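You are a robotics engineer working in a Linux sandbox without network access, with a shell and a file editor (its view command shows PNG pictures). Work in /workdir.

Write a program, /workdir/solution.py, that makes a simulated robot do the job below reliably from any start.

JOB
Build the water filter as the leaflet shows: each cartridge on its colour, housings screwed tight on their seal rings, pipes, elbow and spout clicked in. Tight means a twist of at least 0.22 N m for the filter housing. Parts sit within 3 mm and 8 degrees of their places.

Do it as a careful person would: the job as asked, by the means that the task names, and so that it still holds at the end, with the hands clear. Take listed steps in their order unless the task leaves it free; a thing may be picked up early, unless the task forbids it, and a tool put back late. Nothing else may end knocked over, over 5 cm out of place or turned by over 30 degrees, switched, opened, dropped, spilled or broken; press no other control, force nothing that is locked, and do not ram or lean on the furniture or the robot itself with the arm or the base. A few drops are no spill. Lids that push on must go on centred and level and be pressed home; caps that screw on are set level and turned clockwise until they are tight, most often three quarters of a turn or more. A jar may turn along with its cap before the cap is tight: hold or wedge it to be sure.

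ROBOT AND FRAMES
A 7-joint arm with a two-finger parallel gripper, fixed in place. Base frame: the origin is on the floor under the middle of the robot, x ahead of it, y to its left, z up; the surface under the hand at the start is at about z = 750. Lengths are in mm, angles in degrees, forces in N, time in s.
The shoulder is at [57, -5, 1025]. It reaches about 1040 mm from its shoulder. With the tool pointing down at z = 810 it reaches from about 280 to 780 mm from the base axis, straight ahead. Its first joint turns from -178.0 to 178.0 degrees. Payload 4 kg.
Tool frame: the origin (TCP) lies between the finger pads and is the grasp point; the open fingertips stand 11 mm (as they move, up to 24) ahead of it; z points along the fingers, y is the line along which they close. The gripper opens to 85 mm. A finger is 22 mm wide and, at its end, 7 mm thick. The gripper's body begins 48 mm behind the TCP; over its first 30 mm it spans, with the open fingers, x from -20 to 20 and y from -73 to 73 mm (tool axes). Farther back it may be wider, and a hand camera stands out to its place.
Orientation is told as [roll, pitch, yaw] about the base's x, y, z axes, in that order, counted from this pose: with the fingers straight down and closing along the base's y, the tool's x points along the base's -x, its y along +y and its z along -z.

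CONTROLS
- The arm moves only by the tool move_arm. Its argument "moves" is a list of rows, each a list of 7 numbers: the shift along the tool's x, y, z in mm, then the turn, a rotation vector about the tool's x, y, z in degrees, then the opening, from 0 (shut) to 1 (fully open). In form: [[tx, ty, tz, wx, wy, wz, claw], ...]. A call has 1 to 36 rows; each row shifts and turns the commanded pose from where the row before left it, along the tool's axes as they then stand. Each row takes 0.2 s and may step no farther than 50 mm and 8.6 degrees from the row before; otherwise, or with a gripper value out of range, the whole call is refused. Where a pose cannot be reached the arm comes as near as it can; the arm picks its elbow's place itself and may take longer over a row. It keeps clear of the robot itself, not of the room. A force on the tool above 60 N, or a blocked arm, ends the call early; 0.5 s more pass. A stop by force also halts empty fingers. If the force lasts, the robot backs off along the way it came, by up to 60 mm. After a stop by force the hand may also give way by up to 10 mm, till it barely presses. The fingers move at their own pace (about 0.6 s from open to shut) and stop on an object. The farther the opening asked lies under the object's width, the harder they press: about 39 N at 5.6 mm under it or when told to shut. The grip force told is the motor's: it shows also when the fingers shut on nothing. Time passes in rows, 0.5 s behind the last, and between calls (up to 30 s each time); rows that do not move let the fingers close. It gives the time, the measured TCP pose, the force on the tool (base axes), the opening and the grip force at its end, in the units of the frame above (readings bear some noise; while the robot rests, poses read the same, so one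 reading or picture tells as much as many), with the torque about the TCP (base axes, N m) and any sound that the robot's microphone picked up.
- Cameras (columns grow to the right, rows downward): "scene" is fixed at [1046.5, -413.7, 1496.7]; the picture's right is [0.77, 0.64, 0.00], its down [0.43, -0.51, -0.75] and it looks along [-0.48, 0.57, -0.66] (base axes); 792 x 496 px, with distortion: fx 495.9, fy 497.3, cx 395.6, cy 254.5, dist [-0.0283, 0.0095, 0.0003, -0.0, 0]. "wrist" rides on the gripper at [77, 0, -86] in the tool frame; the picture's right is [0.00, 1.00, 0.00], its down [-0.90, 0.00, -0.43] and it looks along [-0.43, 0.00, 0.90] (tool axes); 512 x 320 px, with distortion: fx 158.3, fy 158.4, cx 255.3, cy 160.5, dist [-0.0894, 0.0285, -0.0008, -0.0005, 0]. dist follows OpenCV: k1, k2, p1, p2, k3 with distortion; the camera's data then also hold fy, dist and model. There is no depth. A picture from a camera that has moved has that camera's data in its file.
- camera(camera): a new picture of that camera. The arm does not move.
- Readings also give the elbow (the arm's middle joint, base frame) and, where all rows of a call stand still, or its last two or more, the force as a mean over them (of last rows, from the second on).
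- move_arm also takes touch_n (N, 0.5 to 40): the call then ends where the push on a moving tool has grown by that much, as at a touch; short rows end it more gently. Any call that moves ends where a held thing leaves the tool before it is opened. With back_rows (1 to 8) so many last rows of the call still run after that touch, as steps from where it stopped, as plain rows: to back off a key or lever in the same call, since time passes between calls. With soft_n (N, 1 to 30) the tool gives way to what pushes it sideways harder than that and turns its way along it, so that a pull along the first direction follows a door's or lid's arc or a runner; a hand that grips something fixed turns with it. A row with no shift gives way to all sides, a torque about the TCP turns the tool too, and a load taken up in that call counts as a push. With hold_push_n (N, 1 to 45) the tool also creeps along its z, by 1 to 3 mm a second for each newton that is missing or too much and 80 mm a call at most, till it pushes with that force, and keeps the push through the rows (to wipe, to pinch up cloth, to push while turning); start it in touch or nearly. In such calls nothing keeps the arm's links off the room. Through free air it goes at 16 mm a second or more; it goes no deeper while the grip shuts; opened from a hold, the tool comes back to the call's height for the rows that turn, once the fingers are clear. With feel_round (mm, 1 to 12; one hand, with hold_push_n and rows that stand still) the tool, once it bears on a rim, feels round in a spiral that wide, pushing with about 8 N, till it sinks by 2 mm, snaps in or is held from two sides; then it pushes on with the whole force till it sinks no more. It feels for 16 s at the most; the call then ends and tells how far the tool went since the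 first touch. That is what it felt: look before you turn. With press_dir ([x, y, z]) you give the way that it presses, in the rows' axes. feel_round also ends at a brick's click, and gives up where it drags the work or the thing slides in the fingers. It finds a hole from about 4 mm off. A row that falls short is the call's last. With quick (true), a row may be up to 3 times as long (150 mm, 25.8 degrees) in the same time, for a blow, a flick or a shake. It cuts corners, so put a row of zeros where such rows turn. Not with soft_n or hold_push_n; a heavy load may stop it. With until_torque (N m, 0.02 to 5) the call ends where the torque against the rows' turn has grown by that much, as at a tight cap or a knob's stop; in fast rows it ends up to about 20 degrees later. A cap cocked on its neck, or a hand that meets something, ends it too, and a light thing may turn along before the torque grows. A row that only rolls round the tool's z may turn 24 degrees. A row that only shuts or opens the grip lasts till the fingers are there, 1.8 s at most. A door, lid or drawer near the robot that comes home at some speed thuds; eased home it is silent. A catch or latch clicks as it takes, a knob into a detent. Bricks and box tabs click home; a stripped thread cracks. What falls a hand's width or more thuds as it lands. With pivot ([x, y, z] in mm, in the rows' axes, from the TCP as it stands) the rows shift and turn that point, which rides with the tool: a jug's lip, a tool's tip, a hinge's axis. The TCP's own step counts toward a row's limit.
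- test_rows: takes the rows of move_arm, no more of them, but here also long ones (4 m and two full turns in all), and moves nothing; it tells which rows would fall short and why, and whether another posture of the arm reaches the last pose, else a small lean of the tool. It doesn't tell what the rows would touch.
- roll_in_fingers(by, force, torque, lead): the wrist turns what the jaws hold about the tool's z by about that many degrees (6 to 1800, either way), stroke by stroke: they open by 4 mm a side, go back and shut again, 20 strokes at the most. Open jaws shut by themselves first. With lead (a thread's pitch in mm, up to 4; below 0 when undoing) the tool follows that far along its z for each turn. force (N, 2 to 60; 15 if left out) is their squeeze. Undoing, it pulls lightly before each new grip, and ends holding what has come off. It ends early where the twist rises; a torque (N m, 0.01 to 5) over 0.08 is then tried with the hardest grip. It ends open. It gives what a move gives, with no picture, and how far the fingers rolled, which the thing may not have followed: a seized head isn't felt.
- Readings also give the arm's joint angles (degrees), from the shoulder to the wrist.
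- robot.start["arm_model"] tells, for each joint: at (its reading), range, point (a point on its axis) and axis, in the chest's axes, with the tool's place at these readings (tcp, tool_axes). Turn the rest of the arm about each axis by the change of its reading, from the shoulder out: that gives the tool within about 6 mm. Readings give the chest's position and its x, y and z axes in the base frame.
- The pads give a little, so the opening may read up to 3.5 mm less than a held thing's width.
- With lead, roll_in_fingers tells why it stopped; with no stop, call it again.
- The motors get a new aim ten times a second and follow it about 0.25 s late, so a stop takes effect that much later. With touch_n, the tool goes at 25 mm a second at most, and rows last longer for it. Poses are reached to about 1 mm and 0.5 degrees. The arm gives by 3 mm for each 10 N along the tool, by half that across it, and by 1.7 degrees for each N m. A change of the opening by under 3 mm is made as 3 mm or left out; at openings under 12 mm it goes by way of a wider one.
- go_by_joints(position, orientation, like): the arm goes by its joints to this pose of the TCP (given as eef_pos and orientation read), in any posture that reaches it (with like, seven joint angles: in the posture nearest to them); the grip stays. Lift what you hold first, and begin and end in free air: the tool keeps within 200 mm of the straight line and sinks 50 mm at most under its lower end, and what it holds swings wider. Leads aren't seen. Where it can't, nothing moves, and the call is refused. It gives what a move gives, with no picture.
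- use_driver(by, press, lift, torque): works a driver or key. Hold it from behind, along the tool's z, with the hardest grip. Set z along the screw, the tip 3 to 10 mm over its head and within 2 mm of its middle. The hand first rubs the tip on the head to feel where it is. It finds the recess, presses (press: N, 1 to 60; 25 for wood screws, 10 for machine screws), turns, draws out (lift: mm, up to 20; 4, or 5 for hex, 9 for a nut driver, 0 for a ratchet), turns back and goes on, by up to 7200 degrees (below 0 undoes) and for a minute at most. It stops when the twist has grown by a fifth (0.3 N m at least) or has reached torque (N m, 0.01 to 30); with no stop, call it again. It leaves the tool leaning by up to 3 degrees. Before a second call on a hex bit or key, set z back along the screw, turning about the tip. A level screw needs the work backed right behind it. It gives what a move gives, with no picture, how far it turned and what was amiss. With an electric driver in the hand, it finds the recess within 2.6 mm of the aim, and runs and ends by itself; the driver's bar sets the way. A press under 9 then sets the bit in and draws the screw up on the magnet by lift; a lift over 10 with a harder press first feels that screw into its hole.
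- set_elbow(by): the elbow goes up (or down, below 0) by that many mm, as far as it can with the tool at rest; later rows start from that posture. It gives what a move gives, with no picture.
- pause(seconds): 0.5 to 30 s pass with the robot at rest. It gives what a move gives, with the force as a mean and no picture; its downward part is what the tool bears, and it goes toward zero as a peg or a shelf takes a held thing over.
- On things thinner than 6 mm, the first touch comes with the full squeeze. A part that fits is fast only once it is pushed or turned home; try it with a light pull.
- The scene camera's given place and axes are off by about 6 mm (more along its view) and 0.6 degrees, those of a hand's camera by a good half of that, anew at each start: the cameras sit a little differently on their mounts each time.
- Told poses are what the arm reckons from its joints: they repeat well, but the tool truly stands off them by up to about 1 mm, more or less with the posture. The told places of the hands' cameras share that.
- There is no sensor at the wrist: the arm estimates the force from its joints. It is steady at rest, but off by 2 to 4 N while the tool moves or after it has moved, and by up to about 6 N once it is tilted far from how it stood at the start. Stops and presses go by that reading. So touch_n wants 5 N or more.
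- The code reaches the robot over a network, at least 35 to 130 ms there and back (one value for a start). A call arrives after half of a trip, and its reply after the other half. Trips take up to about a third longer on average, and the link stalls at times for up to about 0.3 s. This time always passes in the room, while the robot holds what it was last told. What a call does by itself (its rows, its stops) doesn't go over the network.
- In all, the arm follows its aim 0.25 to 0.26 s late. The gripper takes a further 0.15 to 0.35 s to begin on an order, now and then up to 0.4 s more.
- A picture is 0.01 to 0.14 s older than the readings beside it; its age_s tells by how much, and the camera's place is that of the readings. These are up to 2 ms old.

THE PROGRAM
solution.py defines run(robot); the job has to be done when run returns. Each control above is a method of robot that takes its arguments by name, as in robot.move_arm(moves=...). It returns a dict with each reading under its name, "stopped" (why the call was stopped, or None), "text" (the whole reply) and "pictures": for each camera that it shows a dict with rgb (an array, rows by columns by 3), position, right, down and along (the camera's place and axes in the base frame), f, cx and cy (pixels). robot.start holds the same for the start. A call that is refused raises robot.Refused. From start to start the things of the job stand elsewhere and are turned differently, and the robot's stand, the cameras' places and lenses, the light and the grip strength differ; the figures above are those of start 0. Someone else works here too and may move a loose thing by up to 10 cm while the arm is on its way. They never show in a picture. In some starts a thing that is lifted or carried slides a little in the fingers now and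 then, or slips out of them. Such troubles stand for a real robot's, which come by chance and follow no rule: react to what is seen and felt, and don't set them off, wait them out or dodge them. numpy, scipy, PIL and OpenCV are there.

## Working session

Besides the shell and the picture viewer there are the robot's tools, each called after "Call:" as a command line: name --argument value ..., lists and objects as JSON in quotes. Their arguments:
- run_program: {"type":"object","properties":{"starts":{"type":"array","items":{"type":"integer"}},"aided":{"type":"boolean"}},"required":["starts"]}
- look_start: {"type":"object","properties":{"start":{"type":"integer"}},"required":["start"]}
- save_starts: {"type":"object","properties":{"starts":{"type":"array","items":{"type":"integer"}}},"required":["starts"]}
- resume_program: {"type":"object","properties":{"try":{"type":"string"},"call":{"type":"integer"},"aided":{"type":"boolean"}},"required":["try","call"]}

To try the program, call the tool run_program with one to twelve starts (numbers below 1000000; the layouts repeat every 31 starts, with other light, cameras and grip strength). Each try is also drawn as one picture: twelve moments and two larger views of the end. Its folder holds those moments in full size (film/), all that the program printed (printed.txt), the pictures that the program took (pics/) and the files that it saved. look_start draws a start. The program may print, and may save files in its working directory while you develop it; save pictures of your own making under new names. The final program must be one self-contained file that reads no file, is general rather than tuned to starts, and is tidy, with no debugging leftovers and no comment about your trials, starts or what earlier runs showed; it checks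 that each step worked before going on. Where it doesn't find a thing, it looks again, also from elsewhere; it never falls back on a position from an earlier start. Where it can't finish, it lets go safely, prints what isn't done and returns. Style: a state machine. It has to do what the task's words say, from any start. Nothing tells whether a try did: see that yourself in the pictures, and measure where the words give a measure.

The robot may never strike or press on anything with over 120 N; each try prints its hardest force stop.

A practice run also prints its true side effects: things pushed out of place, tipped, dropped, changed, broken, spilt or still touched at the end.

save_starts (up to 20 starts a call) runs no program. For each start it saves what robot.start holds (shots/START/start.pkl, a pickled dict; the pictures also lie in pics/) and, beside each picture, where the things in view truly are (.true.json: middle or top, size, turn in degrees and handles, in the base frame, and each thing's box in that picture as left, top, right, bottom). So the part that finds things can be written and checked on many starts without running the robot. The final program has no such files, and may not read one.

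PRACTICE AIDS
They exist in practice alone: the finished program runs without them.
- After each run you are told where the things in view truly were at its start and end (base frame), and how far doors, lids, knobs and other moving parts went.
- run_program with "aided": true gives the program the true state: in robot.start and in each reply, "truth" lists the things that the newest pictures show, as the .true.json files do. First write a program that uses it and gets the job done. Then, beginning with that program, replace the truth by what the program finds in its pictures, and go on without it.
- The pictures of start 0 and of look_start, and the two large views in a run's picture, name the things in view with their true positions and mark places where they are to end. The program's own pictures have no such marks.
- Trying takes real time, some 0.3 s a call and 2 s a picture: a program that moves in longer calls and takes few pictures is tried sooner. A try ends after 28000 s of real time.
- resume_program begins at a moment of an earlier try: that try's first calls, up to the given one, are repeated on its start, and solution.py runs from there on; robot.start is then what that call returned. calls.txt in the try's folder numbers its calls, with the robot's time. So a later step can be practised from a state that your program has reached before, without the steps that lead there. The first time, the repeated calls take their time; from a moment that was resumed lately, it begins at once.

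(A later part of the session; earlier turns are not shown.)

```bash
cd /workdir; cat src/j_move.py dev/hooks.py dev/v2.py dev/f.sh dev/sum.py dev/lv.py dev/mk.sh dev/ed.py dev/xmini.py
```

```text
# ---------------------------------------------------------------------------------------------- moving about


class Mover:
    """Takes the hand, and the part that it holds, from place to place and looks at things."""

    def __init__(self, arm, eye, scene):
        self.arm, self.eye, self.scene = arm, eye, scene
        self.carried = self.load = None

    def room(self):
        return Room(self.scene, self.arm.kinematics, self.carried)

    def holds(self):
        return self.load is not None and self.arm.width > max(2.5, self.load.width - 6)

    def require(self, arrived):
        if self.load and not self.holds():
            raise Trouble(f'the {self.carried.kind.name} slipped out of the fingers')
        if not arrived:
            raise Trouble(f'a move ended early: {self.arm.stopped or "out of reach"}')

    def travel(self, target):
        """Rise, swing over at the travelling height and come down to the target."""
        arm, room = self.arm, self.room()
        step = 25.0 if self.load else 40.0
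        high, end = (room.overhead(T, arm.width, self.load) for T in (arm.tool, target))
        solved = arm.kinematics.solve(end)
        if solved is None:
            raise Trouble('the place is out of reach')
        if np.linalg.norm(high[:3, 3] - arm.tool[:3, 3]) > 3:
            self.require(arm.move(high, step) or np.linalg.norm(arm.force) < 15)
        count = int(max(np.abs(solved[0] - arm.joints).max() / 6.5, np.linalg.norm(end[:3, 3] - arm.tool[:3, 3]) / step)) + 1
        shares = np.linspace(0, 1, count + 1)[:, None]
        path = arm.kinematics.forward(arm.joints + shares * (solved[0] - arm.joints))
        offset = untwist(inverse(path[0]) @ arm.tool)
        path = [room.overhead(T @ twist(offset * (1 - share)), arm.width, self.load) for T, share in zip(path[1:-1], shares[1:])]
        if not arm.follow(path + [end]):
            self.require(np.linalg.norm(arm.force) < 15)
            self.require(arm.move(room.overhead(raised(arm.tool, 50), arm.width, self.load), step) or np.linalg.norm(arm.force) < 15)
            self.require(arm.go_by_joints(room.overhead(raised(end, 50), arm.width, self.load), solved[0]))
            self.require(arm.move(end, step))
        if end[2, 3] > target[2, 3] + 0.5:
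            self.require(arm.move(target, 15, touch_n=15))
        self.require(True)

    def viewpoint(self, point, height, aside=0.0, azimuth=0.0, leans=(0, 15, 30, 45)):
        """A tool pose whose camera looks down on a point, from a little to its side."""
        kinematics, radial = self.arm.kinematics, bearing(point)
        for facing in radial + azimuth * np.array([1, 0.75, 0.5, 0]):
            for lean in leans:
                tool = pointing((0, 0, 0), facing, lean)
                camera = point + height * (Z - np.tan(np.radians(lean - 8)) * heading(facing)) + aside * heading(radial + 90)
                tool = shift(camera - (tool @ self.eye.mount)[:3, 3]) @ tool
                if kinematics.stretch(tool) < kinematics.span - 10:
                    break
            tool = self.room().overhead(tool, self.arm.width, self.load)
            if kinematics.solve(tool) is not None:
                break
        return tool

    def look_at(self, point, height=240.0, **options):
        self.travel(self.viewpoint(point, height, **options))
        return self.eye.look()

    def close_on(self, thing, grasp, tool):
        """Come at a part along the fingers and close them on it."""
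        arm = self.arm
        self.require(arm.move(backed(tool, 14)) and arm.move(tool, 7, rest=1, touch_n=9))
        arm.set_opening(0)
        arm.follow([arm.aim], rest=1)
        if not -4.5 < arm.width - grasp.width < 4:
            closed = arm.width
            arm.set_opening(grasp.opening)
            raise Trouble(f'the fingers closed to {closed:.0f} mm, not on the {thing.kind.name}')
        held = inverse(arm.tool) @ thing.pose
        self.carried, self.load = thing, Load(thing.kind.shape, shift(0, -(held @ grasp.pose)[1, 3], 0) @ held, arm.width)

    def let_go(self):
        """Open the fingers as far as there is room, and draw them back."""
        arm, room, thing = self.arm, self.room(), self.carried
        skin = apply(self.load.pose, self.load.shape.skin)
        way = [arm.tool, *straight(arm.tool, backed(arm.tool, STAND_OFF), 15)]

        def clear(width):
            own = min(box_distance(finger_boxes(width), skin + [0, 0, back]).min() for back in range(0, int(STAND_OFF), 6))
            return min(own - 2, *(room.hand_gap(T, width) for T in way), 3.0)

        thing.pose = arm.tool @ self.load.pose
        self.carried = self.load = None
        arm.set_opening(max((min(arm.width + play, FULL_WIDTH) for play in (20, 15, 10)), key=clear))
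        self.require(arm.move(backed(arm.tool, STAND_OFF), 12))


# ======== development hooks (not part of the final program)
import pickle,time,builtins,os,traceback,functools
np.set_printoptions(precision=1,suppress=True,linewidth=220)
LOG=open('log.txt','w'); os.makedirs('v',exist_ok=True); G={'n':0,'t':0,'B':None,'tr':[],'t0':time.time()}
START=int(os.getcwd().split('start')[-1].split('_')[0])
def log(*a): builtins.print('%d|%.0f'%(G.get('calls',0),G['t']),*a,file=LOG,flush=True)
def print(*a):
    log('PRINT',*a); G['tr'].append(('%d:'%len(G['B'].done))+' '.join(map(str,a))[:90])
def f1(v): return '['+' '.join('%.1f'%x for x in v)+']'
def dump_scene(name):
    b=G['B']; sc=b.scene
    pickle.dump(dict(base=sc.base,tray=sc.tray,leaflet=sc.leaflet,ground=sc.ground,things=[(KINDS.index(t.kind),t.pose,t.mounted) for t in sc.things],part=sc.things.index(b.part) if b.part in sc.things else None,done=[sc.things.index(t) for _,t in b.done],
        order=[KINDS.index(s.kind) for s in b.steps or []],white=np.median(b.eye.whites,axis=0),correction=b.eye.correction,told_mount=b.eye.told_mount,kin=b.arm.kinematics.__dict__),open(f'v/{name}.pkl','wb'))
class Spy:
    def __init__(s,r): s._r=r
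    def __getattr__(s,n):
        f=getattr(s._r,n)
        if n in('start','Refused'): return f
        def g(**k):
            r=f(**k); G['calls']=G.get('calls',0)+1
            if n!='camera':
                G['t']=r['t']; o={a:b for a,b in k.items() if a not in('moves','position','orientation','like','press_dir','seconds')}
                log('   .',n[:4],len(k.get('moves',[])),o or '','p',f1(r['eef_pos']),'F',f1(r.get('mean force',r['wrist_force'])),'Mz %.2f w %.1f'%(r['wrist_torque'][2],r['grip_width']),r['stopped'] or '',r.get('heard',''),
                    [l for l in r['text'].split('\n') if 'fe' in l or 'short' in l] if 'feel_round' in k or 'short' in r['text'] else '')
            return r
        return g
def wrap_(cls,name,after):
    f=getattr(cls,name)
    @functools.wraps(f)
    def g(s,*a,**k):
        r=f(s,*a,**k); after(s,r,*a,**k); return r
    setattr(cls,name,g)
def saved(s,v):
    G['n']+=1; v.n=G['n']; d={k:getattr(v,k) for k in('told','pose','tool','width','rgb','focus','centre','lens','white')}; b=G['B']
    d['state']=G.get('state'); d['base']=b.scene.base; d['things']=[(KINDS.index(t.kind),t.pose) for t in b.scene.things]; d['part']=b.scene.things.index(b.part) if b.part in b.scene.things else None
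    if b.mover.load: d['load']=(KINDS.index(b.mover.carried.kind),b.grip)
    pickle.dump(d,open('v/%d.pkl'%v.n,'wb')); log('  view',v.n)
wrap_(Eye,'look',saved)
wrap_(Eye,'calibrate',lambda s,r,*a:log(' cal',untwist(s.correction)))
wrap_(Scene,'measure',lambda s,r,t,*a,**k:(t is G['B'].part or r.support<.55 or k) and log(' measure',t.kind.name,'%.2f/%d'%(r.support,r.sought),'moved',f1(apply(r.pose,t.kind.shape.middle)-t.middle),'at',f1(apply(r.pose,t.kind.shape.middle)),'up',np.round(r.pose[2,:3],2).tolist()))
wrap_(Scene,'refit_base',lambda s,r,*a,**k:log(' base %.2f/%d'%(r.support,r.sought),np.round(untwist(inverse(s.base)@r.pose),2).tolist()))
wrap_(Scene,'search',lambda s,r,k,*a:log(' search',k.name,[f1(t.middle) for t in s.loose(k)],'MISSING'*s.missing(k)))
wrap_(Builder,'seen_at_seat',lambda s,r,*a:log(' atseat %.2f/%d'%(r.support,r.sought),f1(s.offset(a[0],r.pose))))
_refit=Scene.refit
def refit(s,t,views,slack=(3,3,2,6,6,6),*a):
    r=_refit(s,t,views,slack,*a)
    if slack[0]==0.7: log(' near %.2f/%d'%(r.support,r.sought),f1(apply(r.pose,t.kind.shape.middle)-t.middle))
    return r
Scene.refit=refit
_fp=fit_pose
def fit_pose(shape,guess,views,slack,*a,**k):
    r=_fp(shape,guess,views,slack,*a,**k)
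    if slack is HELD or slack is SLID: G.setdefault('fits',[]).append((r.support,r.sought))
    return r
_ex=Builder.examine_load
def ex(s):
    g=s.grip; G['fits']=[]; v=_ex(s); P=shift(0,0,fingertip(s.arm.width)-6); F=G['fits']
    log(' inhand %.2f/%d'%F[0],'loose %.2f'%max(F[1:])[0] if F[1:] else '','SLID' if g is not s.grip else '',f1(untwist(inverse(P)@s.mover.load.pose@inverse(g)@P))); return v
Builder.examine_load=ex
def planned(s,tr,*a):
    dump_scene('plan%d'%G['n'])
    if tr.thing is None: return log(' plan NONE')
    A=tr.thing.pose@tr.twin@tr.grasp.pose; B=tr.place.pose@tr.grasp.pose
    log(' plan',tr.thing.kind.name,'seat yaw %d'%wrap(bearing(tr.place.pose[:3,0])-bearing(s.scene.base[:3,0])) if tr.place.seat else 'park','cost %.1f w%d gc%.1f lean %d>%d'%(tr.cost,tr.grasp.width,tr.grasp.cost,angle_between(A[:3,2],-Z),angle_between(B[:3,2],-Z)),'r %d>%d'%(np.hypot(*A[:2,3]),np.hypot(*B[:2,3])))
wrap_(Planner,'plan',planned)
for st in State:
    if hasattr(Builder,st.name.lower()):
        def mk(n,f):
            def g(s):
                G['state']=n; log(n.upper(),len(s.done),s.step.kind.name if s.steps else '','real %d'%(time.time()-G['t0']))
                if n=='next_step':
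                    dump_scene('step%d'%len(s.done))
                    if 'hook' in G and G['hook'](s): return State.END
                return f(s)
            return g
        setattr(Builder,st.name.lower(),mk(st.name.lower(),getattr(Builder,st.name.lower())))
def run(robot):
    b=G['B']=Builder(Spy(robot))
    try: b.run()
    except Exception: log(traceback.format_exc()); builtins.print(traceback.format_exc()[-600:])
    builtins.print('done %d t=%d real=%d'%(len(b.done),G['t'],time.time()-G['t0']),' | '.join(G['tr']))
MOST_TROUBLES=2
def give_up(s):
    print('SKIP',s.step.kind.name if s.steps else '')
    if not s.steps or G['t']>2200: return State.END
    try: s.recover()
    except Trouble as t: print('recover',t); s.mover.carried=s.mover.load=None; s.arm.set_opening(85)
    s.steps.pop(0); s.troubles=s.transfers=0; G['skipped']=1
    return State.SURVEY
Builder.give_up=give_up
_rt=Builder.release_twist
def rt(s):
    arm=s.arm; m=[arm.torque[2]]
    if START%2==0:
        for k in range(6):
            arm.move(about(s.part.pose[:3, 3], turn(Z, -.4)) @ arm.aim, rest=3); m.append(arm.torque[2])
            if m[-1]-m[0]>.45: break
        arm.set_opening(46); r=m[-1]-arm.torque[2]; log(' curve',np.round(np.array(m)-arm.torque[2],2).tolist())
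    else: r=_rt(s)
    log(' twist %.2f'%r); return r
Builder.release_twist=rt
def hook(s):
    if G['t']>2200: return True
    if not s.steps and G.get('skipped'): return True
G['hook']=hook
f () 
{ 
    awk -F'|' -v a=$2 -v b=$3 '$1>=a && $1<=b' runs/$1/log.txt | grep -v "view\|paus" | sed -e 's/stopped in row/STOP/' -e "s/{'touch_n': \([0-9]*\)}/t\1/" -e 's/   *\. / /' -e 's/; the commanded pose.*//' -e 's/the force on the tool changed by as much as was asked/touch/' -e 's/^\([0-9]*\)|[0-9]*/\1/' | cut -c1-${4:-130}
}
import sys,re
AB=dict(FIND_KIT='KIT',SURVEY='SURVEY',NEXT_STEP='\n',LOCATE='L',PLAN='',PICK='P',CARRY='C',SEAT='S',SET_DOWN='down',CHECK='c',PRESS='PRESS',SWIVEL='sw',SCREW='scr',INSPECT='INS',RECOVER='REC',GIVE_UP='GIVE')
for r in sys.argv[1:]:
    ev=[]
    for l in open(f'/workdir/runs/{r}/log.txt'):
        m=re.match(r'(\d+)\|(\d+) ([A-Z_]+) (\d+) (.*?) ?real',l)
        if m: ev.append((int(m[1]),int(m[2]),m[3],m[5]))
    out=r
    for (c,t,s,k),(_,t2,_,_) in zip(ev,ev[1:]+ev[-1:]):
        if s=='NEXT_STEP': out+='\n %d|%d %s:'%(c,t,k[:6])
        elif AB[s]: out+=' %s%d'%(AB[s],t2-t)
    print(out)
exec(open('/workdir/dev/lib.py').read())
def lv(run,n):
    d=pickle.load(open(f'/workdir/runs/{run}/v/{n}.pkl','rb')); v=mkview(d,d['white'] if int(run[:3])>14 else None); v.n=n; return v
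def lscene(run,name):
    d=pickle.load(open(f'/workdir/runs/{run}/v/{name}.pkl','rb')); sc=Scene(); sc.base,sc.tray,sc.leaflet,sc.ground=d['base'],d['tray'],d['leaflet'],d['ground']
    sc.things=[Thing(KINDS[k],T,m) for k,T,m in d['things']]; kin=Kinematics.__new__(Kinematics); kin.__dict__=d['kin']; return sc,kin,(sc.things[d['part']] if d['part'] is not None else None),d
if __name__=='__main__' and len(sys.argv)>2 and sys.argv[1].isdigit():
    # lv.py cols run:n[:half[:x,y,z]] ...   crop round the step's part with its believed pose
    ims=[]
    for a in sys.argv[2:]:
        r,n,*k=a.split(':'); v=lv(r,n); d=v.d
        if k and k[0]=='f': im=cv2.convertScaleAbs(v.rgb[:,:,::-1],alpha=1.3)
        else:
            if 'load' in d: sh,T=KINDS[d['load'][0]].shape,v.tool@d['load'][1]
            else: kk,T=d['things'][d['part'] or 0]; sh=KINDS[kk].shape
            c=apply(T,sh.middle) if len(k)<2 else np.array(k[1].split(','),float)
            im=overlay(v,[(sh,T)] if len(k)<2 else [],c,float(k[0]) if k else sh.reach*1.6,n=330,gain=1.2)
        cv2.putText(im,a[4:],(5,15),0,0.45,(0,0,255),1); ims.append(im)
    cv2.imwrite('/workdir/dev/z.png',mont(ims,int(sys.argv[1])))
#!/bin/bash
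cd /workdir; cat src/[a-z]_*.py dev/hooks.py "$@" > solution.py; python3 -m py_compile solution.py
def sub(f,a,b,n=1):
    f='/workdir/'+f if '/' in f else '/workdir/src/'+f+'.py'
    s=open(f).read(); assert s.count(a)>=1,(f,a[:80]); open(f,'w').write(s.replace(a,b) if n==0 else s.replace(a,b,n))
def between(f,a,b,new):
    """replace from marker a up to (not including) marker b"""
    f='/workdir/'+f if '/' in f else '/workdir/src/'+f+'.py'
    s=open(f).read(); i=s.index(a); j=s.index(b,i+1) if b else len(s); open(f,'w').write(s[:i]+new+s[j:])

# ---- experiment helpers
import pickle,os,time
np.set_printoptions(precision=2,suppress=True,linewidth=220)
LOG=open('log.txt','w')
def log(*a): print(*a,file=LOG,flush=True)
class Mini(Arm):
    def __init__(s,robot,opening=0):
        s.robot=robot; s.sounds=''; s.opening=opening; s.read(robot.start)
    def read(s,r):
        Arm.read(s,r); s.r=r
    def st(s,ref): return 'd',untwist(inverse(shift(ref[:3,3]))@s.tool@inverse(ref)@shift(ref[:3,3])),'F',s.force,'M',s.torque,'w',s.width,s.r.get('heard',''),(s.stopped or '')[:20]
```

```bash
cd /workdir; python3 dev/sum.py 015_start37 015_start53; . dev/f.sh; f 015_start37 455 560 150
```

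```text
015_start37 KIT72
 49|72 pipe: L37 P17 C10 S18 c5
 94|159 pipe: L9 P17 C11 S19 c5
 140|220 elbow: L9 P27 C14 down12 L9 P22 C11 S20 c6 sw17 c6
 239|373 seal r: L9 P17 C9 S13 c4 PRESS29 c4 PRESS30 c5
 336|493 seal r: L8 P17 C8 S14 c4 PRESS23 c5 PRESS30 c5 PRESS26 c5
 454|638 seal r: L8 P16 C9 S11 c5
 495|687 sedime: L9 P13 C8 S6 REC10 down12 SURVEY31
 571|776 sedime: L21 P12 C9 S50 c3
 636|871 carbon: L8 P13 C9 S57 c4
 706|962 minera: L9 P13 C10 S76 c3
 787|1073 housin: L7 P11 C7 S24 c3 scr113
 866|1238 housin: L8 P11 C7 S26 c3 scr170
 974|1463 housin: L7 P12 C5 S23 c3 scr151 scr52 scr54 scr43
 1195|1813 spout: L7 P25 C16 down13 L11 P27 C13 S21 c6 sw14 c5 sw15 c4
 1311|1990 : INS0
015_start53 KIT64
 49|64 pipe: L35 P15 C9 S21 c4
 97|148 pipe: L8 P17 C10 S20 c4
 145|207 elbow: L8 P23 C15 S18 c9 sw28 c6 sw15 c6
 224|335 seal r: L10 P17 C8 S11 c5 PRESS31 c4
 293|421 seal r: L9 P15 C9 S13 c6 PRESS30 c5
 364|508 seal r: L8 P17 C9 S13 c7 PRESS29 c5
 434|596 sedime: L9 P12 C9 S5 REC11 down12 SURVEY32
 510|686 sedime: L21 P14 C9 S25 c4
 557|759 carbon: L8 P13 C10 S123 REC1 REC2 REC2 SURVEY105
 756|1023 minera: L31 P13 C11 S18 c4
 801|1100 housin: L6 P12 C7 S16 c4 scr151 scr48 scr49 scr49 scr0 REC2 SURVEY29
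 1072|1473 housin: L20 REC2 SURVEY31
 1111|1526 housin: L18 REC1 SURVEY33
 1150|1578 housin: L16 REC2 SURVEY32
 1189|1628 housin: L19 P11 C5 S16 c4 scr160 scr47 scr48
 1400|1938 spout: L9 P22 REC1 SURVEY30
 1451|2000 spout: L32 P22 REC1 SURVEY104
 1556|2159 spout: L31 P16 C15 down11 L10 P21 C14 down12 L9 P23 C12 S22 c7 sw16 c5
 1689|2383 :
455 move 1  p [585.5 214.5 923.6] F [-1.1 -0.8 -0.3] Mz 0.00 w 84.8   
456 move 4  p [468.7 197.9 915.0] F [-0.9 1.1 -1.6] Mz -0.03 w 84.8   
459 move 5  p [507.1 41.6 914.5] F [-2.5 0.9 0.1] Mz 0.01 w 84.8   
461  measure housing 0.00/0 moved [0.0 0.0 2.4] at [694.0 -22.5 818.2] up [-0.0, 0.0, 1.0]
461  measure housing 0.00/0 moved [0.0 -0.0 2.8] at [702.5 119.1 818.2] up [0.0, 0.0, 1.0]
461  measure housing 0.00/0 moved [-0.0 0.0 2.5] at [777.9 175.3 818.2] up [0.0, 0.0, 1.0]
461  measure seal ring 1.00/199 moved [0.9 -1.0 -0.1] at [530.5 126.0 766.1] up [-0.0, 0.0, 1.0]
461 PLAN 5 seal ring real 601
461  plan seal ring seat yaw 165 cost 1.9 w6 gc0.0 lean 0>0 r 538>688
461 PICK 5 seal ring real 603
462 move 1  p [507.2 41.8 914.5] F [-2.6 0.9 0.7] Mz 0.06 w 20.7   
463 move 1  p [507.1 42.0 924.1] F [-2.7 -1.5 -0.3] Mz 0.01 w 20.7   
464 move 3  p [518.0 149.0 923.8] F [-1.3 0.4 0.7] Mz 0.07 w 20.7   
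465 move 6 t15 p [517.4 148.8 834.5] F [-1.8 -1.7 0.0] Mz 0.19 w 20.7   
467  measure seal ring 0.99/330 moved [-0.0 0.1 -0.1] at [530.4 126.1 766.0] up [-0.0, 0.0, 1.0]
467  near 0.97/130 [-0.2 -0.1 -0.5]
468 move 2  p [514.0 147.8 803.2] F [-1.9 -0.8 -0.3] Mz -0.03 w 20.7   
469 move 4 t9 p [513.6 147.3 788.8] F [-1.6 2.2 1.0] Mz -0.13 w 20.7   
470 move 1  p [513.7 147.0 789.0] F [-1.4 2.4 0.7] Mz -0.15 w 6.7   
471 move 2  p [513.7 147.0 789.0] F [-1.0 2.5 0.4] Mz -0.15 w 6.7   
472 move 3  p [513.8 147.2 809.3] F [-2.3 0.1 -0.5] Mz -0.09 w 6.7   
472 CARRY 5 seal ring real 612
474  inhand 0.95/93   [0.5 -0.5 0.5 -0.3 -0.9 -0.5]
475 move 5  p [514.3 146.7 925.6] F [-2.0 0.7 0.6] Mz -0.10 w 6.7   
476 move 7  p [631.0 274.9 925.1] F [-3.2 -0.5 1.4] Mz 0.00 w 6.7   
477 move 5 t15 p [630.6 275.2 850.6] F [-2.6 -0.4 0.7] Mz 0.22 w 6.7   
477 SEAT 5 seal ring real 620
479  inhand 0.98/92   [0.5 -0.5 0.5 0.0 -1.2 -0.5]
479  base 0.83/26 [0.53, -0.0, -0.1, 0.0, -0.0, -0.11]
480 move 3 t9 p [630.2 274.2 839.8] F [-1.7 -0.4 -1.5] Mz 0.13 w 6.7   
482  inhand 0.99/92   [0.5 -0.5 0.5 0.1 -0.5 -0.5]
482  base 1.00/22 [0.05, -0.1, -0.44, -0.0, -0.01, -0.08]
483 move 2 t9 p [630.0 274.3 833.9] F [-3.0 -0.1 -0.3] Mz 0.13 w 6.7   
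485 move 3  p [630.6 274.3 832.7] F [-2.1 -0.6 1.4] Mz 0.18 w 6.7   
486 move 3  p [630.6 274.3 832.6] F [-4.1 -1.6 6.0] Mz 0.18 w 6.7   
487 move 3  p [630.6 274.3 832.7] F [-2.7 -1.0 2.3] Mz 0.17 w 6.7   
488 move 1  p [630.5 274.7 830.6] F [-2.2 -0.8 0.5] Mz -0.02 w 26.9   
489 move 4  p [630.2 274.1 875.9] F [-0.4 0.2 -0.7] Mz -0.10 w 26.9   
489 CHECK 5 seal ring real 635
492 move 2  p [630.1 274.4 923.5] F [-0.3 1.1 -0.6] Mz -0.02 w 26.9   
493 move 4  p [633.5 154.1 923.5] F [0.2 -1.6 -0.9] Mz -0.07 w 26.9   
495  base 0.96/55 [-0.34, 0.26, 0.24, -0.01, -0.02, 0.07]
495  atseat 0.92/111 [-0.2 0.1 1.8 -1.9 0.5 0.0]
495 NEXT_STEP 6 sediment cartridge real 638
495 LOCATE 6 sediment cartridge real 638
496 move 1  p [633.5 155.1 923.6] F [-0.9 -1.6 -0.1] Mz -0.05 w 85.1   
497 move 11  p [288.0 408.7 914.8] F [-1.8 0.4 -0.6] Mz 0.07 w 85.1   
500 move 5  p [401.9 294.8 915.0] F [-1.1 -0.6 0.6] Mz 0.04 w 85.1   
502  measure sediment cartridge 0.97/167 moved [-0.1 0.9 -2.1] at [376.4 380.8 802.1] up [0.0, 0.01, 1.0]
502 PLAN 6 sediment cartridge real 643
502  plan sediment cartridge seat yaw 0 cost 0.0 w38 gc0.0 lean 0>0 r 535>643
502 PICK 6 sediment cartridge real 644
503 move 1  p [401.6 295.2 914.7] F [-1.2 -0.5 0.5] Mz 0.04 w 52.4   
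504 move 1  p [401.2 295.4 920.4] F [-1.3 0.6 0.8] Mz 0.02 w 52.4   
505 move 3  p [376.9 380.4 920.9] F [-0.6 -0.8 0.3] Mz 0.11 w 52.4   
506 move 2 t15 p [376.5 380.4 895.2] F [-1.5 -0.6 -0.2] Mz 0.25 w 52.4   
508  measure sediment cartridge 0.98/254 moved [0.3 0.1 1.9] at [376.6 380.9 804.0] up [-0.0, 0.0, 1.0]
508  near 1.00/87 [0.3 0.2 -0.2]
509 move 1  p [376.1 380.4 865.5] F [-2.3 -0.4 -1.0] Mz 0.14 w 52.4   
510 move 3 t9 p [376.8 380.6 851.8] F [-0.5 -0.3 0.2] Mz 0.07 w 52.4   
511 move 1  p [376.9 380.5 851.9] F [-0.6 -0.1 0.4] Mz 0.07 w 38.9   
512 move 2  p [376.9 380.5 851.9] F [-0.7 -0.1 0.4] Mz 0.06 w 38.9   
513 move 3  p [376.8 380.1 872.2] F [-1.2 -1.1 -0.4] Mz -0.07 w 38.9   
513 CARRY 6 sediment cartridge real 653
515  inhand 0.85/86   [1.1 0.1 0.5 0.6 0.3 -0.0]
516 move 6  p [376.9 379.9 998.6] F [-1.4 0.1 -2.3] Mz -0.21 w 38.9   
517 move 6  p [523.4 372.0 997.6] F [-1.1 0.3 -0.9] Mz 0.07 w 38.9   
518 move 6 t15 p [523.4 372.0 920.6] F [-0.5 -0.6 -0.2] Mz 0.09 w 38.9   
518 SEAT 6 sediment cartridge real 660
520  inhand 0.56/95 loose 0.73 SLID [6.5 0.1 -3.4 1.4 7.2 -0.1]
520  base 0.93/21 [0.28, 0.01, -0.02, 0.0, 0.0, 0.09]
521 move 3 t9 p [520.1 369.6 908.9] F [0.7 -1.5 -2.3] Mz -0.02 w 38.9   
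523  inhand 0.29/97 loose 0.59 SLID [9.4 0.3 -9.0 0.4 4.1 0.7]
523  base 0.94/37 [-0.22, -0.18, 0.13, -0.01, -0.0, -0.12]
524 move 4 t9 p [516.7 366.6 905.7] F [-0.4 0.5 0.0] Mz 0.08 w 38.9 STOP 4: touch
524 PRINT SEAT: a move ended early: STOP 4: touch
524 RECOVER 6 sediment cartridge real 665
525 move 4  p [516.5 366.3 930.7] F [-0.8 0.0 0.8] Mz 0.12 w 38.9   
526 move 3  p [516.4 366.4 986.4] F [-0.1 -0.4 -0.6] Mz -0.14 w 38.9   
527 move 7  p [366.2 370.2 987.1] F [0.0 -0.4 -0.4] Mz 0.03 w 38.9   
528 move 9 t15 p [366.4 370.0 861.9] F [-1.0 -0.6 -1.3] Mz 0.20 w 38.9   
528 SET_DOWN 6 sediment cartridge real 672
530  inhand 0.29/102 loose 0.96 SLID [-17.6 -0.0 12.2 -1.2 -10.0 -0.1]
531 move 2 t8 p [377.2 381.2 862.2] F [-0.7 0.8 -2.1] Mz 0.08 w 38.9   
533 move 3  p [377.1 381.5 859.1] F [-1.8 0.3 -0.6] Mz 0.18 w 38.9   
534 move 3  p [377.0 381.4 856.1] F [-1.4 0.9 -0.1] Mz 0.17 w 38.9   
535 move 3  p [376.9 381.6 852.9] F [-1.3 -0.1 0.3] Mz 0.13 w 38.9   
536 move 3  p [377.3 382.0 851.9] F [-2.0 -1.1 4.5] Mz 0.10 w 38.9   
537 move 3  p [376.3 381.3 852.0] F [-0.5 -0.7 -0.3] Mz 0.08 w 38.9   
538 move 1  p [376.5 381.3 851.9] F [-1.0 -0.1 -0.7] Mz 0.04 w 59.1   
539 move 4  p [377.4 381.4 897.3] F [-0.9 -0.3 0.6] Mz -0.01 w 59.1   
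539 SURVEY 6 sediment cartridge real 682
540 move 1  p [377.4 381.5 897.1] F [-0.9 -0.3 0.5] Mz -0.01 w 85.1   
541 move 1  p [377.3 380.9 911.1] F [-1.5 -0.3 -1.2] Mz 0.01 w 85.1   
542 move 5  p [209.2 407.8 964.8] F [-1.0 0.6 -0.4] Mz -0.02 w 85.1   
545 move 6  p [326.1 531.5 964.8] F [-0.2 0.0 0.4] Mz 0.14 w 85.1   
548 move 5  p [441.2 418.1 965.3] F [-0.9 -0.2 -0.4] Mz -0.01 w 85.1   
551 move 6  p [321.1 297.6 965.3] F [-1.4 -0.1 0.2] Mz 0.01 w 85.1   
554 move 4  p [437.2 187.8 964.8] F [-2.1 0.6 -1.5] Mz 0.11 w 85.1   
557 move 6  p [557.5 306.8 964.0] F [-2.5 0.2 -0.2] Mz 0.02 w 85.1   
560 move 5  p [676.2 195.1 964.7] F [-1.6 -0.8 -0.1] Mz 0.06 w 85.1   
```

```bash
cd /workdir; grep -n "view" runs/015_start37/log.txt | awk -F'|' '{split($1,a,":"); if (a[2]>=513 && a[2]<=790) print $0}' | tr '\n' ' ' | sed 's/  view/v/g' | cut -c1-1500; . dev/f.sh; f 015_start37 585 790 150 | grep -v "^[0-9]* move" | cut -c1-110
```

```text
681:515|710 v 85 688:520|718 v 86 693:523|721 v 87 705:530|734 v 88 721:544|750 v 89 724:547|753 v 90 727:550|756 v 91 730:553|759 v 92 733:556|762 v 93 736:559|764 v 94 739:562|767 v 95 742:565|770 v 96 745:568|773 v 97 748:571|776 v 98 761:575|794 v 99 764:578|797 v 100 774:584|803 v 101 784:591|810 v 102 791:596|819 v 103 796:599|821 v 104 808:609|837 v 105 821:620|854 v 106 837:633|869 v 107 840:636|871 v 108 848:640|876 v 109 851:643|879 v 110 861:649|885 v 111 871:656|893 v 112 878:661|902 v 113 883:664|905 v 114 899:678|926 v 115 913:690|944 v 116 929:703|959 v 117 932:706|962 v 118 940:710|968 v 119 943:713|971 v 120 953:719|977 v 121 963:726|985 v 122 970:731|996 v 123 975:734|998 v 124 994:751|1023 v 125 1013:768|1048 v 126 1032:784|1071 v 127 1035:787|1073 v 128 
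589 CARRY 6 sediment cartridge real 732
591  inhand 0.94/86   [1.0 0.2 0.6 0.6 0.3 -0.0]
594 SEAT 6 sediment cartridge real 739
596  inhand 0.65/95 loose 0.74  [2.5 0.2 0.6 0.4 9.0 -0.0]
596  base 0.88/21 [0.43, -1.13, 0.05, -0.0, -0.01, 0.36]
599  inhand 0.46/86 loose 0.61  [2.5 0.2 0.6 0.4 9.0 -0.0]
599  base 0.89/33 [-0.21, 0.12, 0.08, -0.01, 0.0, -0.26]
609  inhand 0.49/86 loose 0.62  [0.5 0.2 1.5 0.5 1.0 -0.0]
609  base 0.84/30 [0.03, 0.25, 0.06, -0.0, 0.0, -0.08]
620  inhand 0.51/87 loose 0.63  [0.5 0.2 1.9 0.3 1.4 -0.0]
620  base 0.88/23 [0.2, -0.17, -0.02, 0.0, 0.01, 0.18]
631 CHECK 6 sediment cartridge real 796
636  base 0.64/61 [-0.28, 0.51, 0.18, -0.01, 0.01, -0.15]
636  atseat 0.51/135 [0.4 1.0 1.2 1.1 0.3 -0.0]
636 NEXT_STEP 7 carbon cartridge real 799
636 LOCATE 7 carbon cartridge real 799
643  measure carbon cartridge 0.85/166 moved [-0.4 0.6 -3.1] at [327.1 467.2 801.0] up [0.0, 0.01, 1.0]
643 PLAN 7 carbon cartridge real 804
643  plan carbon cartridge seat yaw -14 cost 0.0 w38 gc0.0 lean 0>0 r 570>662
643 PICK 7 carbon cartridge real 804
649  measure carbon cartridge 0.86/252 moved [-0.0 -0.1 0.1] at [327.0 467.1 801.2] up [-0.0, 0.01, 1.0]
649  near 0.86/87 [-0.1 -0.3 -0.0]
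654 CARRY 7 carbon cartridge real 814
656  inhand 0.64/89 loose 0.85 SLID [1.3 0.6 16.3 -1.4 -0.5 -0.0]
659 SEAT 7 carbon cartridge real 821
661  inhand 0.75/84   [-1.0 -0.0 -0.3 0.0 4.6 -0.0]
661  base 0.81/26 [-0.31, -0.0, -0.01, 0.0, 0.0, -0.06]
664  inhand 0.52/82 loose 0.73 SLID [-6.8 -0.2 4.3 0.1 11.1 -0.3]
664  base 0.89/27 [-0.05, -0.24, 0.01, 0.0, 0.0, 0.15]
678  inhand 0.70/95 loose 0.73  [-0.8 -0.1 -0.7 0.2 3.2 0.0]
678  base 0.88/24 [0.01, -0.28, -0.01, 0.0, 0.0, -0.16]
690  inhand 0.42/92 loose 0.62 SLID [6.2 0.1 -1.8 -0.0 -10.6 -0.4]
690  base 0.84/25 [0.04, -0.38, -0.01, 0.0, 0.0, -0.02]
701 CHECK 7 carbon cartridge real 887
706  base 0.75/56 [-0.2, 0.39, 0.18, -0.01, -0.01, 0.31]
706  atseat 0.72/126 [0.5 0.1 0.1 0.4 0.5 0.0]
706 NEXT_STEP 8 mineral cartridge real 890
706 LOCATE 8 mineral cartridge real 890
713  measure mineral cartridge 0.83/166 moved [1.6 0.5 0.7] at [236.8 356.4 804.1] up [-0.0, 0.0, 1.0]
713 PLAN 8 mineral cartridge real 895
713  plan mineral cartridge seat yaw 165 cost 0.0 w38 gc0.0 lean 0>0 r 428>691
713 PICK 8 mineral cartridge real 896
719  measure mineral cartridge 0.87/254 moved [-0.3 0.2 -0.0] at [236.5 356.6 804.1] up [-0.0, 0.01, 1.0]
719  near 0.90/88 [-0.3 -0.1 -0.3]
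724 CARRY 8 mineral cartridge real 905
726  inhand 0.86/84   [1.0 0.1 1.7 0.5 -1.5 0.0]
729 SEAT 8 mineral cartridge real 912
731  inhand 0.73/82 loose 0.75  [1.6 0.3 1.5 0.5 -2.2 0.0]
731  base 0.86/21 [0.0, -0.1, -0.0, 0.0, -0.0, -0.06]
734  inhand 0.74/82 loose 0.76  [1.8 0.2 1.6 0.3 -2.4 0.0]
734  base 0.71/21 [0.75, -0.49, 0.02, 0.0, -0.0, -0.15]
751  inhand 0.70/82 loose 0.72  [1.7 0.2 1.7 0.2 -3.9 0.0]
751  base 0.76/17 [-0.15, 0.36, -0.01, 0.0, 0.0, 0.18]
768  inhand 0.70/82 loose 0.70  [1.7 0.2 1.7 -0.0 -4.3 -0.0]
768  base 0.86/16 [-0.29, 0.05, -0.01, 0.0, 0.0, -0.02]
782 CHECK 8 mineral cartridge real 1008
787  base 0.82/40 [-0.19, 0.09, -0.07, 0.0, 0.02, 0.27]
787  atseat 0.86/129 [0.3 1.0 0.3 0.7 0.3 0.0]
787 NEXT_STEP 9 housing real 1011
787 LOCATE 9 housing real 1012
```

```bash
cd /workdir; python3 dev/lv.py 4 015_start37:85:f 015_start37:86:f 015_start37:87:f 015_start37:112:f 015_start37:113:f 015_start37:114:f 015_start37:122:f 015_start37:124:f; . dev/f.sh; f 015_start37 734 782 110
```

```text
734  inhand 0.74/82 loose 0.76  [1.8 0.2 1.6 0.3 -2.4 0.0]
734  base 0.71/21 [0.75, -0.49, 0.02, 0.0, -0.0, -0.15]
735 move 2 t9 p [640.9 250.6 907.3] F [-2.3 -1.6 -0.7] Mz -0.08 w 38.4   
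737 move 3  p [641.0 250.7 903.7] F [-2.4 -0.3 -0.8] Mz -0.06 w 38.4   
738 move 3  p [640.9 251.2 901.4] F [-2.6 -0.6 -0.7] Mz 0.09 w 38.4   
739 move 3  p [640.7 251.1 901.1] F [-4.6 -0.2 3.5] Mz 0.10 w 38.4   
740 move 3  p [640.9 250.9 894.9] F [-3.1 -0.9 -0.2] Mz 0.09 w 38.4   
741 move 3  p [640.6 251.0 891.8] F [-3.6 -2.6 -0.2] Mz 0.17 w 38.4   
742 move 3  p [640.9 250.4 889.1] F [-3.5 -0.9 -1.1] Mz 0.20 w 38.4   
743 move 3  p [641.1 251.1 888.3] F [-4.7 -0.6 3.8] Mz 0.09 w 38.4   
744 move 3  p [641.2 251.2 888.2] F [-5.2 -0.8 7.6] Mz 0.10 w 38.4   
745 move 16  p [642.2 252.0 888.1] F [-2.0 0.4 5.2] Mz 0.12 w 38.4   
746 move 16  p [642.2 252.0 888.1] F [-1.6 0.8 6.1] Mz 0.03 w 38.4   
747 move 3  p [642.1 252.1 888.1] F [-0.7 0.8 2.8] Mz 0.05 w 38.4   
748 move 3  p [641.8 252.0 888.1] F [0.4 1.1 2.0] Mz 0.03 w 38.4   
749 move 6  p [642.6 251.4 912.8] F [-0.8 -1.4 -3.6] Mz -0.11 w 38.4   
751  inhand 0.70/82 loose 0.72  [1.7 0.2 1.7 0.2 -3.9 0.0]
751  base 0.76/17 [-0.15, 0.36, -0.01, 0.0, 0.0, 0.18]
752 move 2 t9 p [638.6 251.2 907.5] F [-2.8 -1.5 -0.1] Mz 0.12 w 38.4   
754 move 3  p [638.9 251.2 903.6] F [-2.5 -1.4 -0.5] Mz 0.13 w 38.4   
755 move 3  p [638.9 251.6 901.6] F [-1.8 -0.7 -0.5] Mz 0.05 w 38.4   
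756 move 3  p [638.9 251.2 898.3] F [-0.3 -1.3 -1.2] Mz 0.14 w 38.4   
757 move 3  p [639.1 251.4 894.9] F [-1.9 0.1 -3.2] Mz 0.15 w 38.4   
758 move 3  p [639.5 251.3 891.5] F [-0.9 1.2 -1.5] Mz 0.19 w 38.4   
759 move 3  p [639.4 251.3 889.0] F [-1.7 0.6 -1.5] Mz 0.25 w 38.4   
760 move 3  p [639.7 251.0 888.2] F [-2.0 -0.8 1.6] Mz 0.19 w 38.4   
761 move 3  p [640.0 251.1 888.1] F [-3.3 -1.1 6.0] Mz 0.18 w 38.4   
762 move 16  p [640.2 250.6 888.2] F [-0.5 -0.8 6.4] Mz 0.10 w 38.4   
763 move 16  p [640.3 251.0 888.1] F [-1.4 -1.4 7.0] Mz 0.09 w 38.4   
764 move 3  p [640.1 251.0 888.1] F [-0.3 -1.3 3.2] Mz 0.09 w 38.4   
765 move 3  p [640.0 250.6 888.1] F [0.3 0.3 2.1] Mz 0.14 w 38.4   
766 move 6  p [640.6 249.6 912.1] F [-2.2 -1.4 -1.7] Mz -0.16 w 38.4   
768  inhand 0.70/82 loose 0.70  [1.7 0.2 1.7 -0.0 -4.3 -0.0]
768  base 0.86/16 [-0.29, 0.05, -0.01, 0.0, 0.0, -0.02]
769 move 2 t9 p [642.9 253.3 906.6] F [-0.6 0.6 -1.6] Mz 0.12 w 38.4   
771 move 3  p [643.2 253.4 903.9] F [-0.8 -0.8 -0.3] Mz -0.02 w 38.4   
772 move 3  p [643.2 253.3 903.8] F [-1.9 -1.7 4.0] Mz -0.01 w 38.4   
773 move 16  p [643.7 252.9 903.9] F [-2.7 -3.9 4.0] Mz -0.06 w 38.4   
774 move 16  p [642.6 252.2 900.1] F [-3.8 -1.4 -0.5] Mz 0.03 w 38.4   
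775 move 3  p [642.6 252.4 898.4] F [-4.3 -1.8 0.9] Mz 0.09 w 38.4   
776 move 3  p [642.2 252.1 895.0] F [-2.8 -1.4 -0.7] Mz 0.05 w 38.4   
777 move 3  p [642.5 252.6 891.5] F [-4.5 0.0 -1.1] Mz 0.08 w 38.4   
778 move 3  p [642.5 252.7 889.1] F [-2.1 -1.6 -0.5] Mz 0.16 w 38.4   
779 move 3  p [642.6 252.5 887.8] F [-2.7 -0.3 3.2] Mz 0.08 w 38.4   
780 move 3  p [642.3 252.4 887.8] F [-1.2 0.0 0.8] Mz 0.02 w 38.4   
781 move 1  p [642.3 252.4 887.8] F [-0.4 0.5 0.3] Mz 0.01 w 58.5   
782 move 4  p [640.2 250.7 932.4] F [-0.5 -0.7 -0.2] Mz -0.07 w 58.5   
782 CHECK 8 mineral cartridge real 1008
```

View /workdir/dev/z.png

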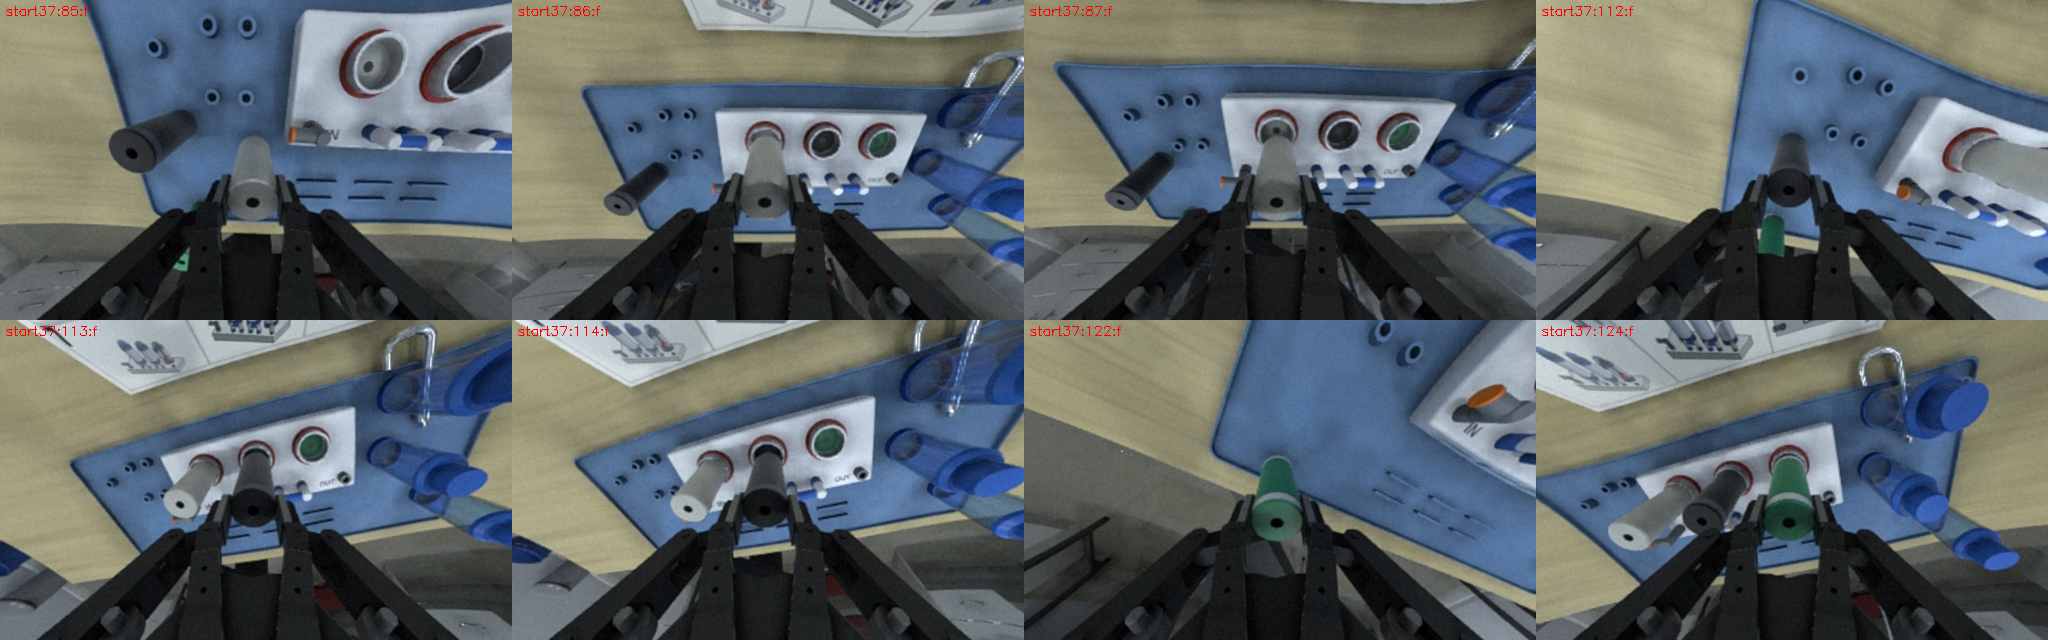

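```bash
cd /workdir; for r in runs/01[045]_*; do echo $r; awk '/^[0-9]+\|[0-9]+ (CARRY|SEAT|SET_DOWN) /{st=$2" "$4} /inhand/{ if ($0 ~ /SLID/) print "  ",st,$0}' $r/log.txt | cut -c1-110; done; . dev/f.sh; f 015_start37 650 701 100 | grep -v "base\|inhand" | awk 'NR%2==0'
```

```text
runs/010_start0
   SET_DOWN pipe 121|183  inhand 0.10/112 loose 0.60 SLID [-4.0 0.5 -9.9 -0.2 -5.8 1.6]
runs/010_start26
   CARRY pipe 129|178  inhand 0.59/93 loose 0.85 SLID [2.2 0.2 15.3 0.8 -3.2 -0.0]
   SET_DOWN pipe 203|297  inhand 0.13/149 loose 0.86 SLID [-6.7 -0.0 -5.0 -13.7 50.7 -11.1]
runs/010_start29
runs/010_start6
runs/014_start0
runs/014_start16
runs/014_start22
runs/014_start6
   CARRY spout 253|428  inhand 0.53/67 loose 0.67 SLID [11.3 0.7 -1.2 0.3 -11.5 -2.6]
runs/015_start34
   SEAT carbon 1034|1600  inhand 0.47/89 loose 0.67 SLID [-3.6 0.8 0.2 3.4 12.7 6.7]
runs/015_start37
   SEAT pipe 73|137  inhand 0.60/114 loose 0.77 SLID [1.1 0.3 1.7 -0.3 1.4 12.2]
   CARRY elbow 195|314  inhand 0.71/72 loose 0.89 SLID [1.1 0.3 2.8 -0.8 -4.8 -2.1]
   SEAT sediment 520|718  inhand 0.56/95 loose 0.73 SLID [6.5 0.1 -3.4 1.4 7.2 -0.1]
   SEAT sediment 523|721  inhand 0.29/97 loose 0.59 SLID [9.4 0.3 -9.0 0.4 4.1 0.7]
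   SET_DOWN sediment 530|734  inhand 0.29/102 loose 0.96 SLID [-17.6 -0.0 12.2 -1.2 -10.0 -0.1]
   CARRY carbon 656|893  inhand 0.64/89 loose 0.85 SLID [1.3 0.6 16.3 -1.4 -0.5 -0.0]
   SEAT carbon 664|905  inhand 0.52/82 loose 0.73 SLID [-6.8 -0.2 4.3 0.1 11.1 -0.3]
   SEAT carbon 690|944  inhand 0.42/92 loose 0.62 SLID [6.2 0.1 -1.8 -0.0 -10.6 -0.4]
runs/015_start53
   SEAT sediment 461|629  inhand 0.40/75 loose 0.65 SLID [9.3 0.7 -7.0 -0.8 9.5 0.2]
   SET_DOWN sediment 468|643  inhand 0.29/87 loose 0.91 SLID [-10.6 -0.3 6.1 0.7 -8.9 -1.1]
   SEAT carbon 609|830  inhand 0.33/74 loose 0.71 SLID [-4.1 0.2 6.4 0.0 11.3 0.1]
   SEAT carbon 665|912  inhand 0.30/88 loose 0.62 SLID [-7.2 0.3 3.8 1.2 13.9 4.8]
runs/015_start88
651 move 3 t9 p [327.2 467.2 849.6] F [-1.2 -0.4 -0.1] Mz 0.14 w 53.2   
653 move 2  p [327.2 467.1 849.7] F [-1.3 -0.3 -0.1] Mz 0.15 w 38.4   
654 CARRY 7 carbon cartridge real 814
658 move 12  p [583.9 313.5 1015.0] F [-1.1 0.1 -1.1] Mz 0.07 w 38.4   
659 SEAT 7 carbon cartridge real 821
665 move 3 t9 p [591.6 317.9 925.5] F [-0.6 -0.3 -0.3] Mz 0.06 w 38.4   
668 move 3  p [591.7 317.6 920.1] F [0.2 -2.2 0.4] Mz 0.14 w 38.4   
670 move 3  p [591.9 318.3 917.5] F [-0.6 -0.2 5.5] Mz 0.16 w 38.4   
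672 move 3  p [592.7 318.4 917.3] F [-0.8 0.5 7.7] Mz -0.01 w 38.4   
674 move 4  p [593.4 318.8 917.1] F [-0.1 1.1 4.7] Mz 0.12 w 38.4   
676 move 3  p [593.5 318.1 930.9] F [0.0 0.1 -0.9] Mz -0.16 w 38.4   
681 move 3  p [591.7 316.8 921.4] F [-2.2 -0.1 0.1] Mz 0.04 w 38.4   
683 move 3  p [591.6 317.2 917.7] F [-1.2 -0.6 1.3] Mz -0.01 w 38.4   
685 move 16  p [592.4 317.5 917.5] F [-0.5 0.6 6.3] Mz -0.09 w 38.4   
687 move 3  p [592.1 317.7 917.5] F [-0.7 0.6 2.4] Mz -0.05 w 38.4   
691 move 3 t9 p [585.9 312.7 924.3] F [-1.7 0.0 0.8] Mz -0.01 w 38.4   
694 move 3  p [585.9 313.3 917.8] F [0.1 -0.3 -1.2] Mz 0.02 w 38.4   
696 move 3  p [585.4 313.3 911.2] F [-1.6 2.5 -0.2] Mz 0.15 w 38.4   
698 move 3  p [585.2 313.1 905.5] F [-2.0 2.5 0.5] Mz 0.16 w 38.4   
700 move 1  p [585.4 312.9 902.9] F [-1.8 -0.2 1.0] Mz 0.12 w 58.5   
701 CHECK 7 carbon cartridge real 887
```

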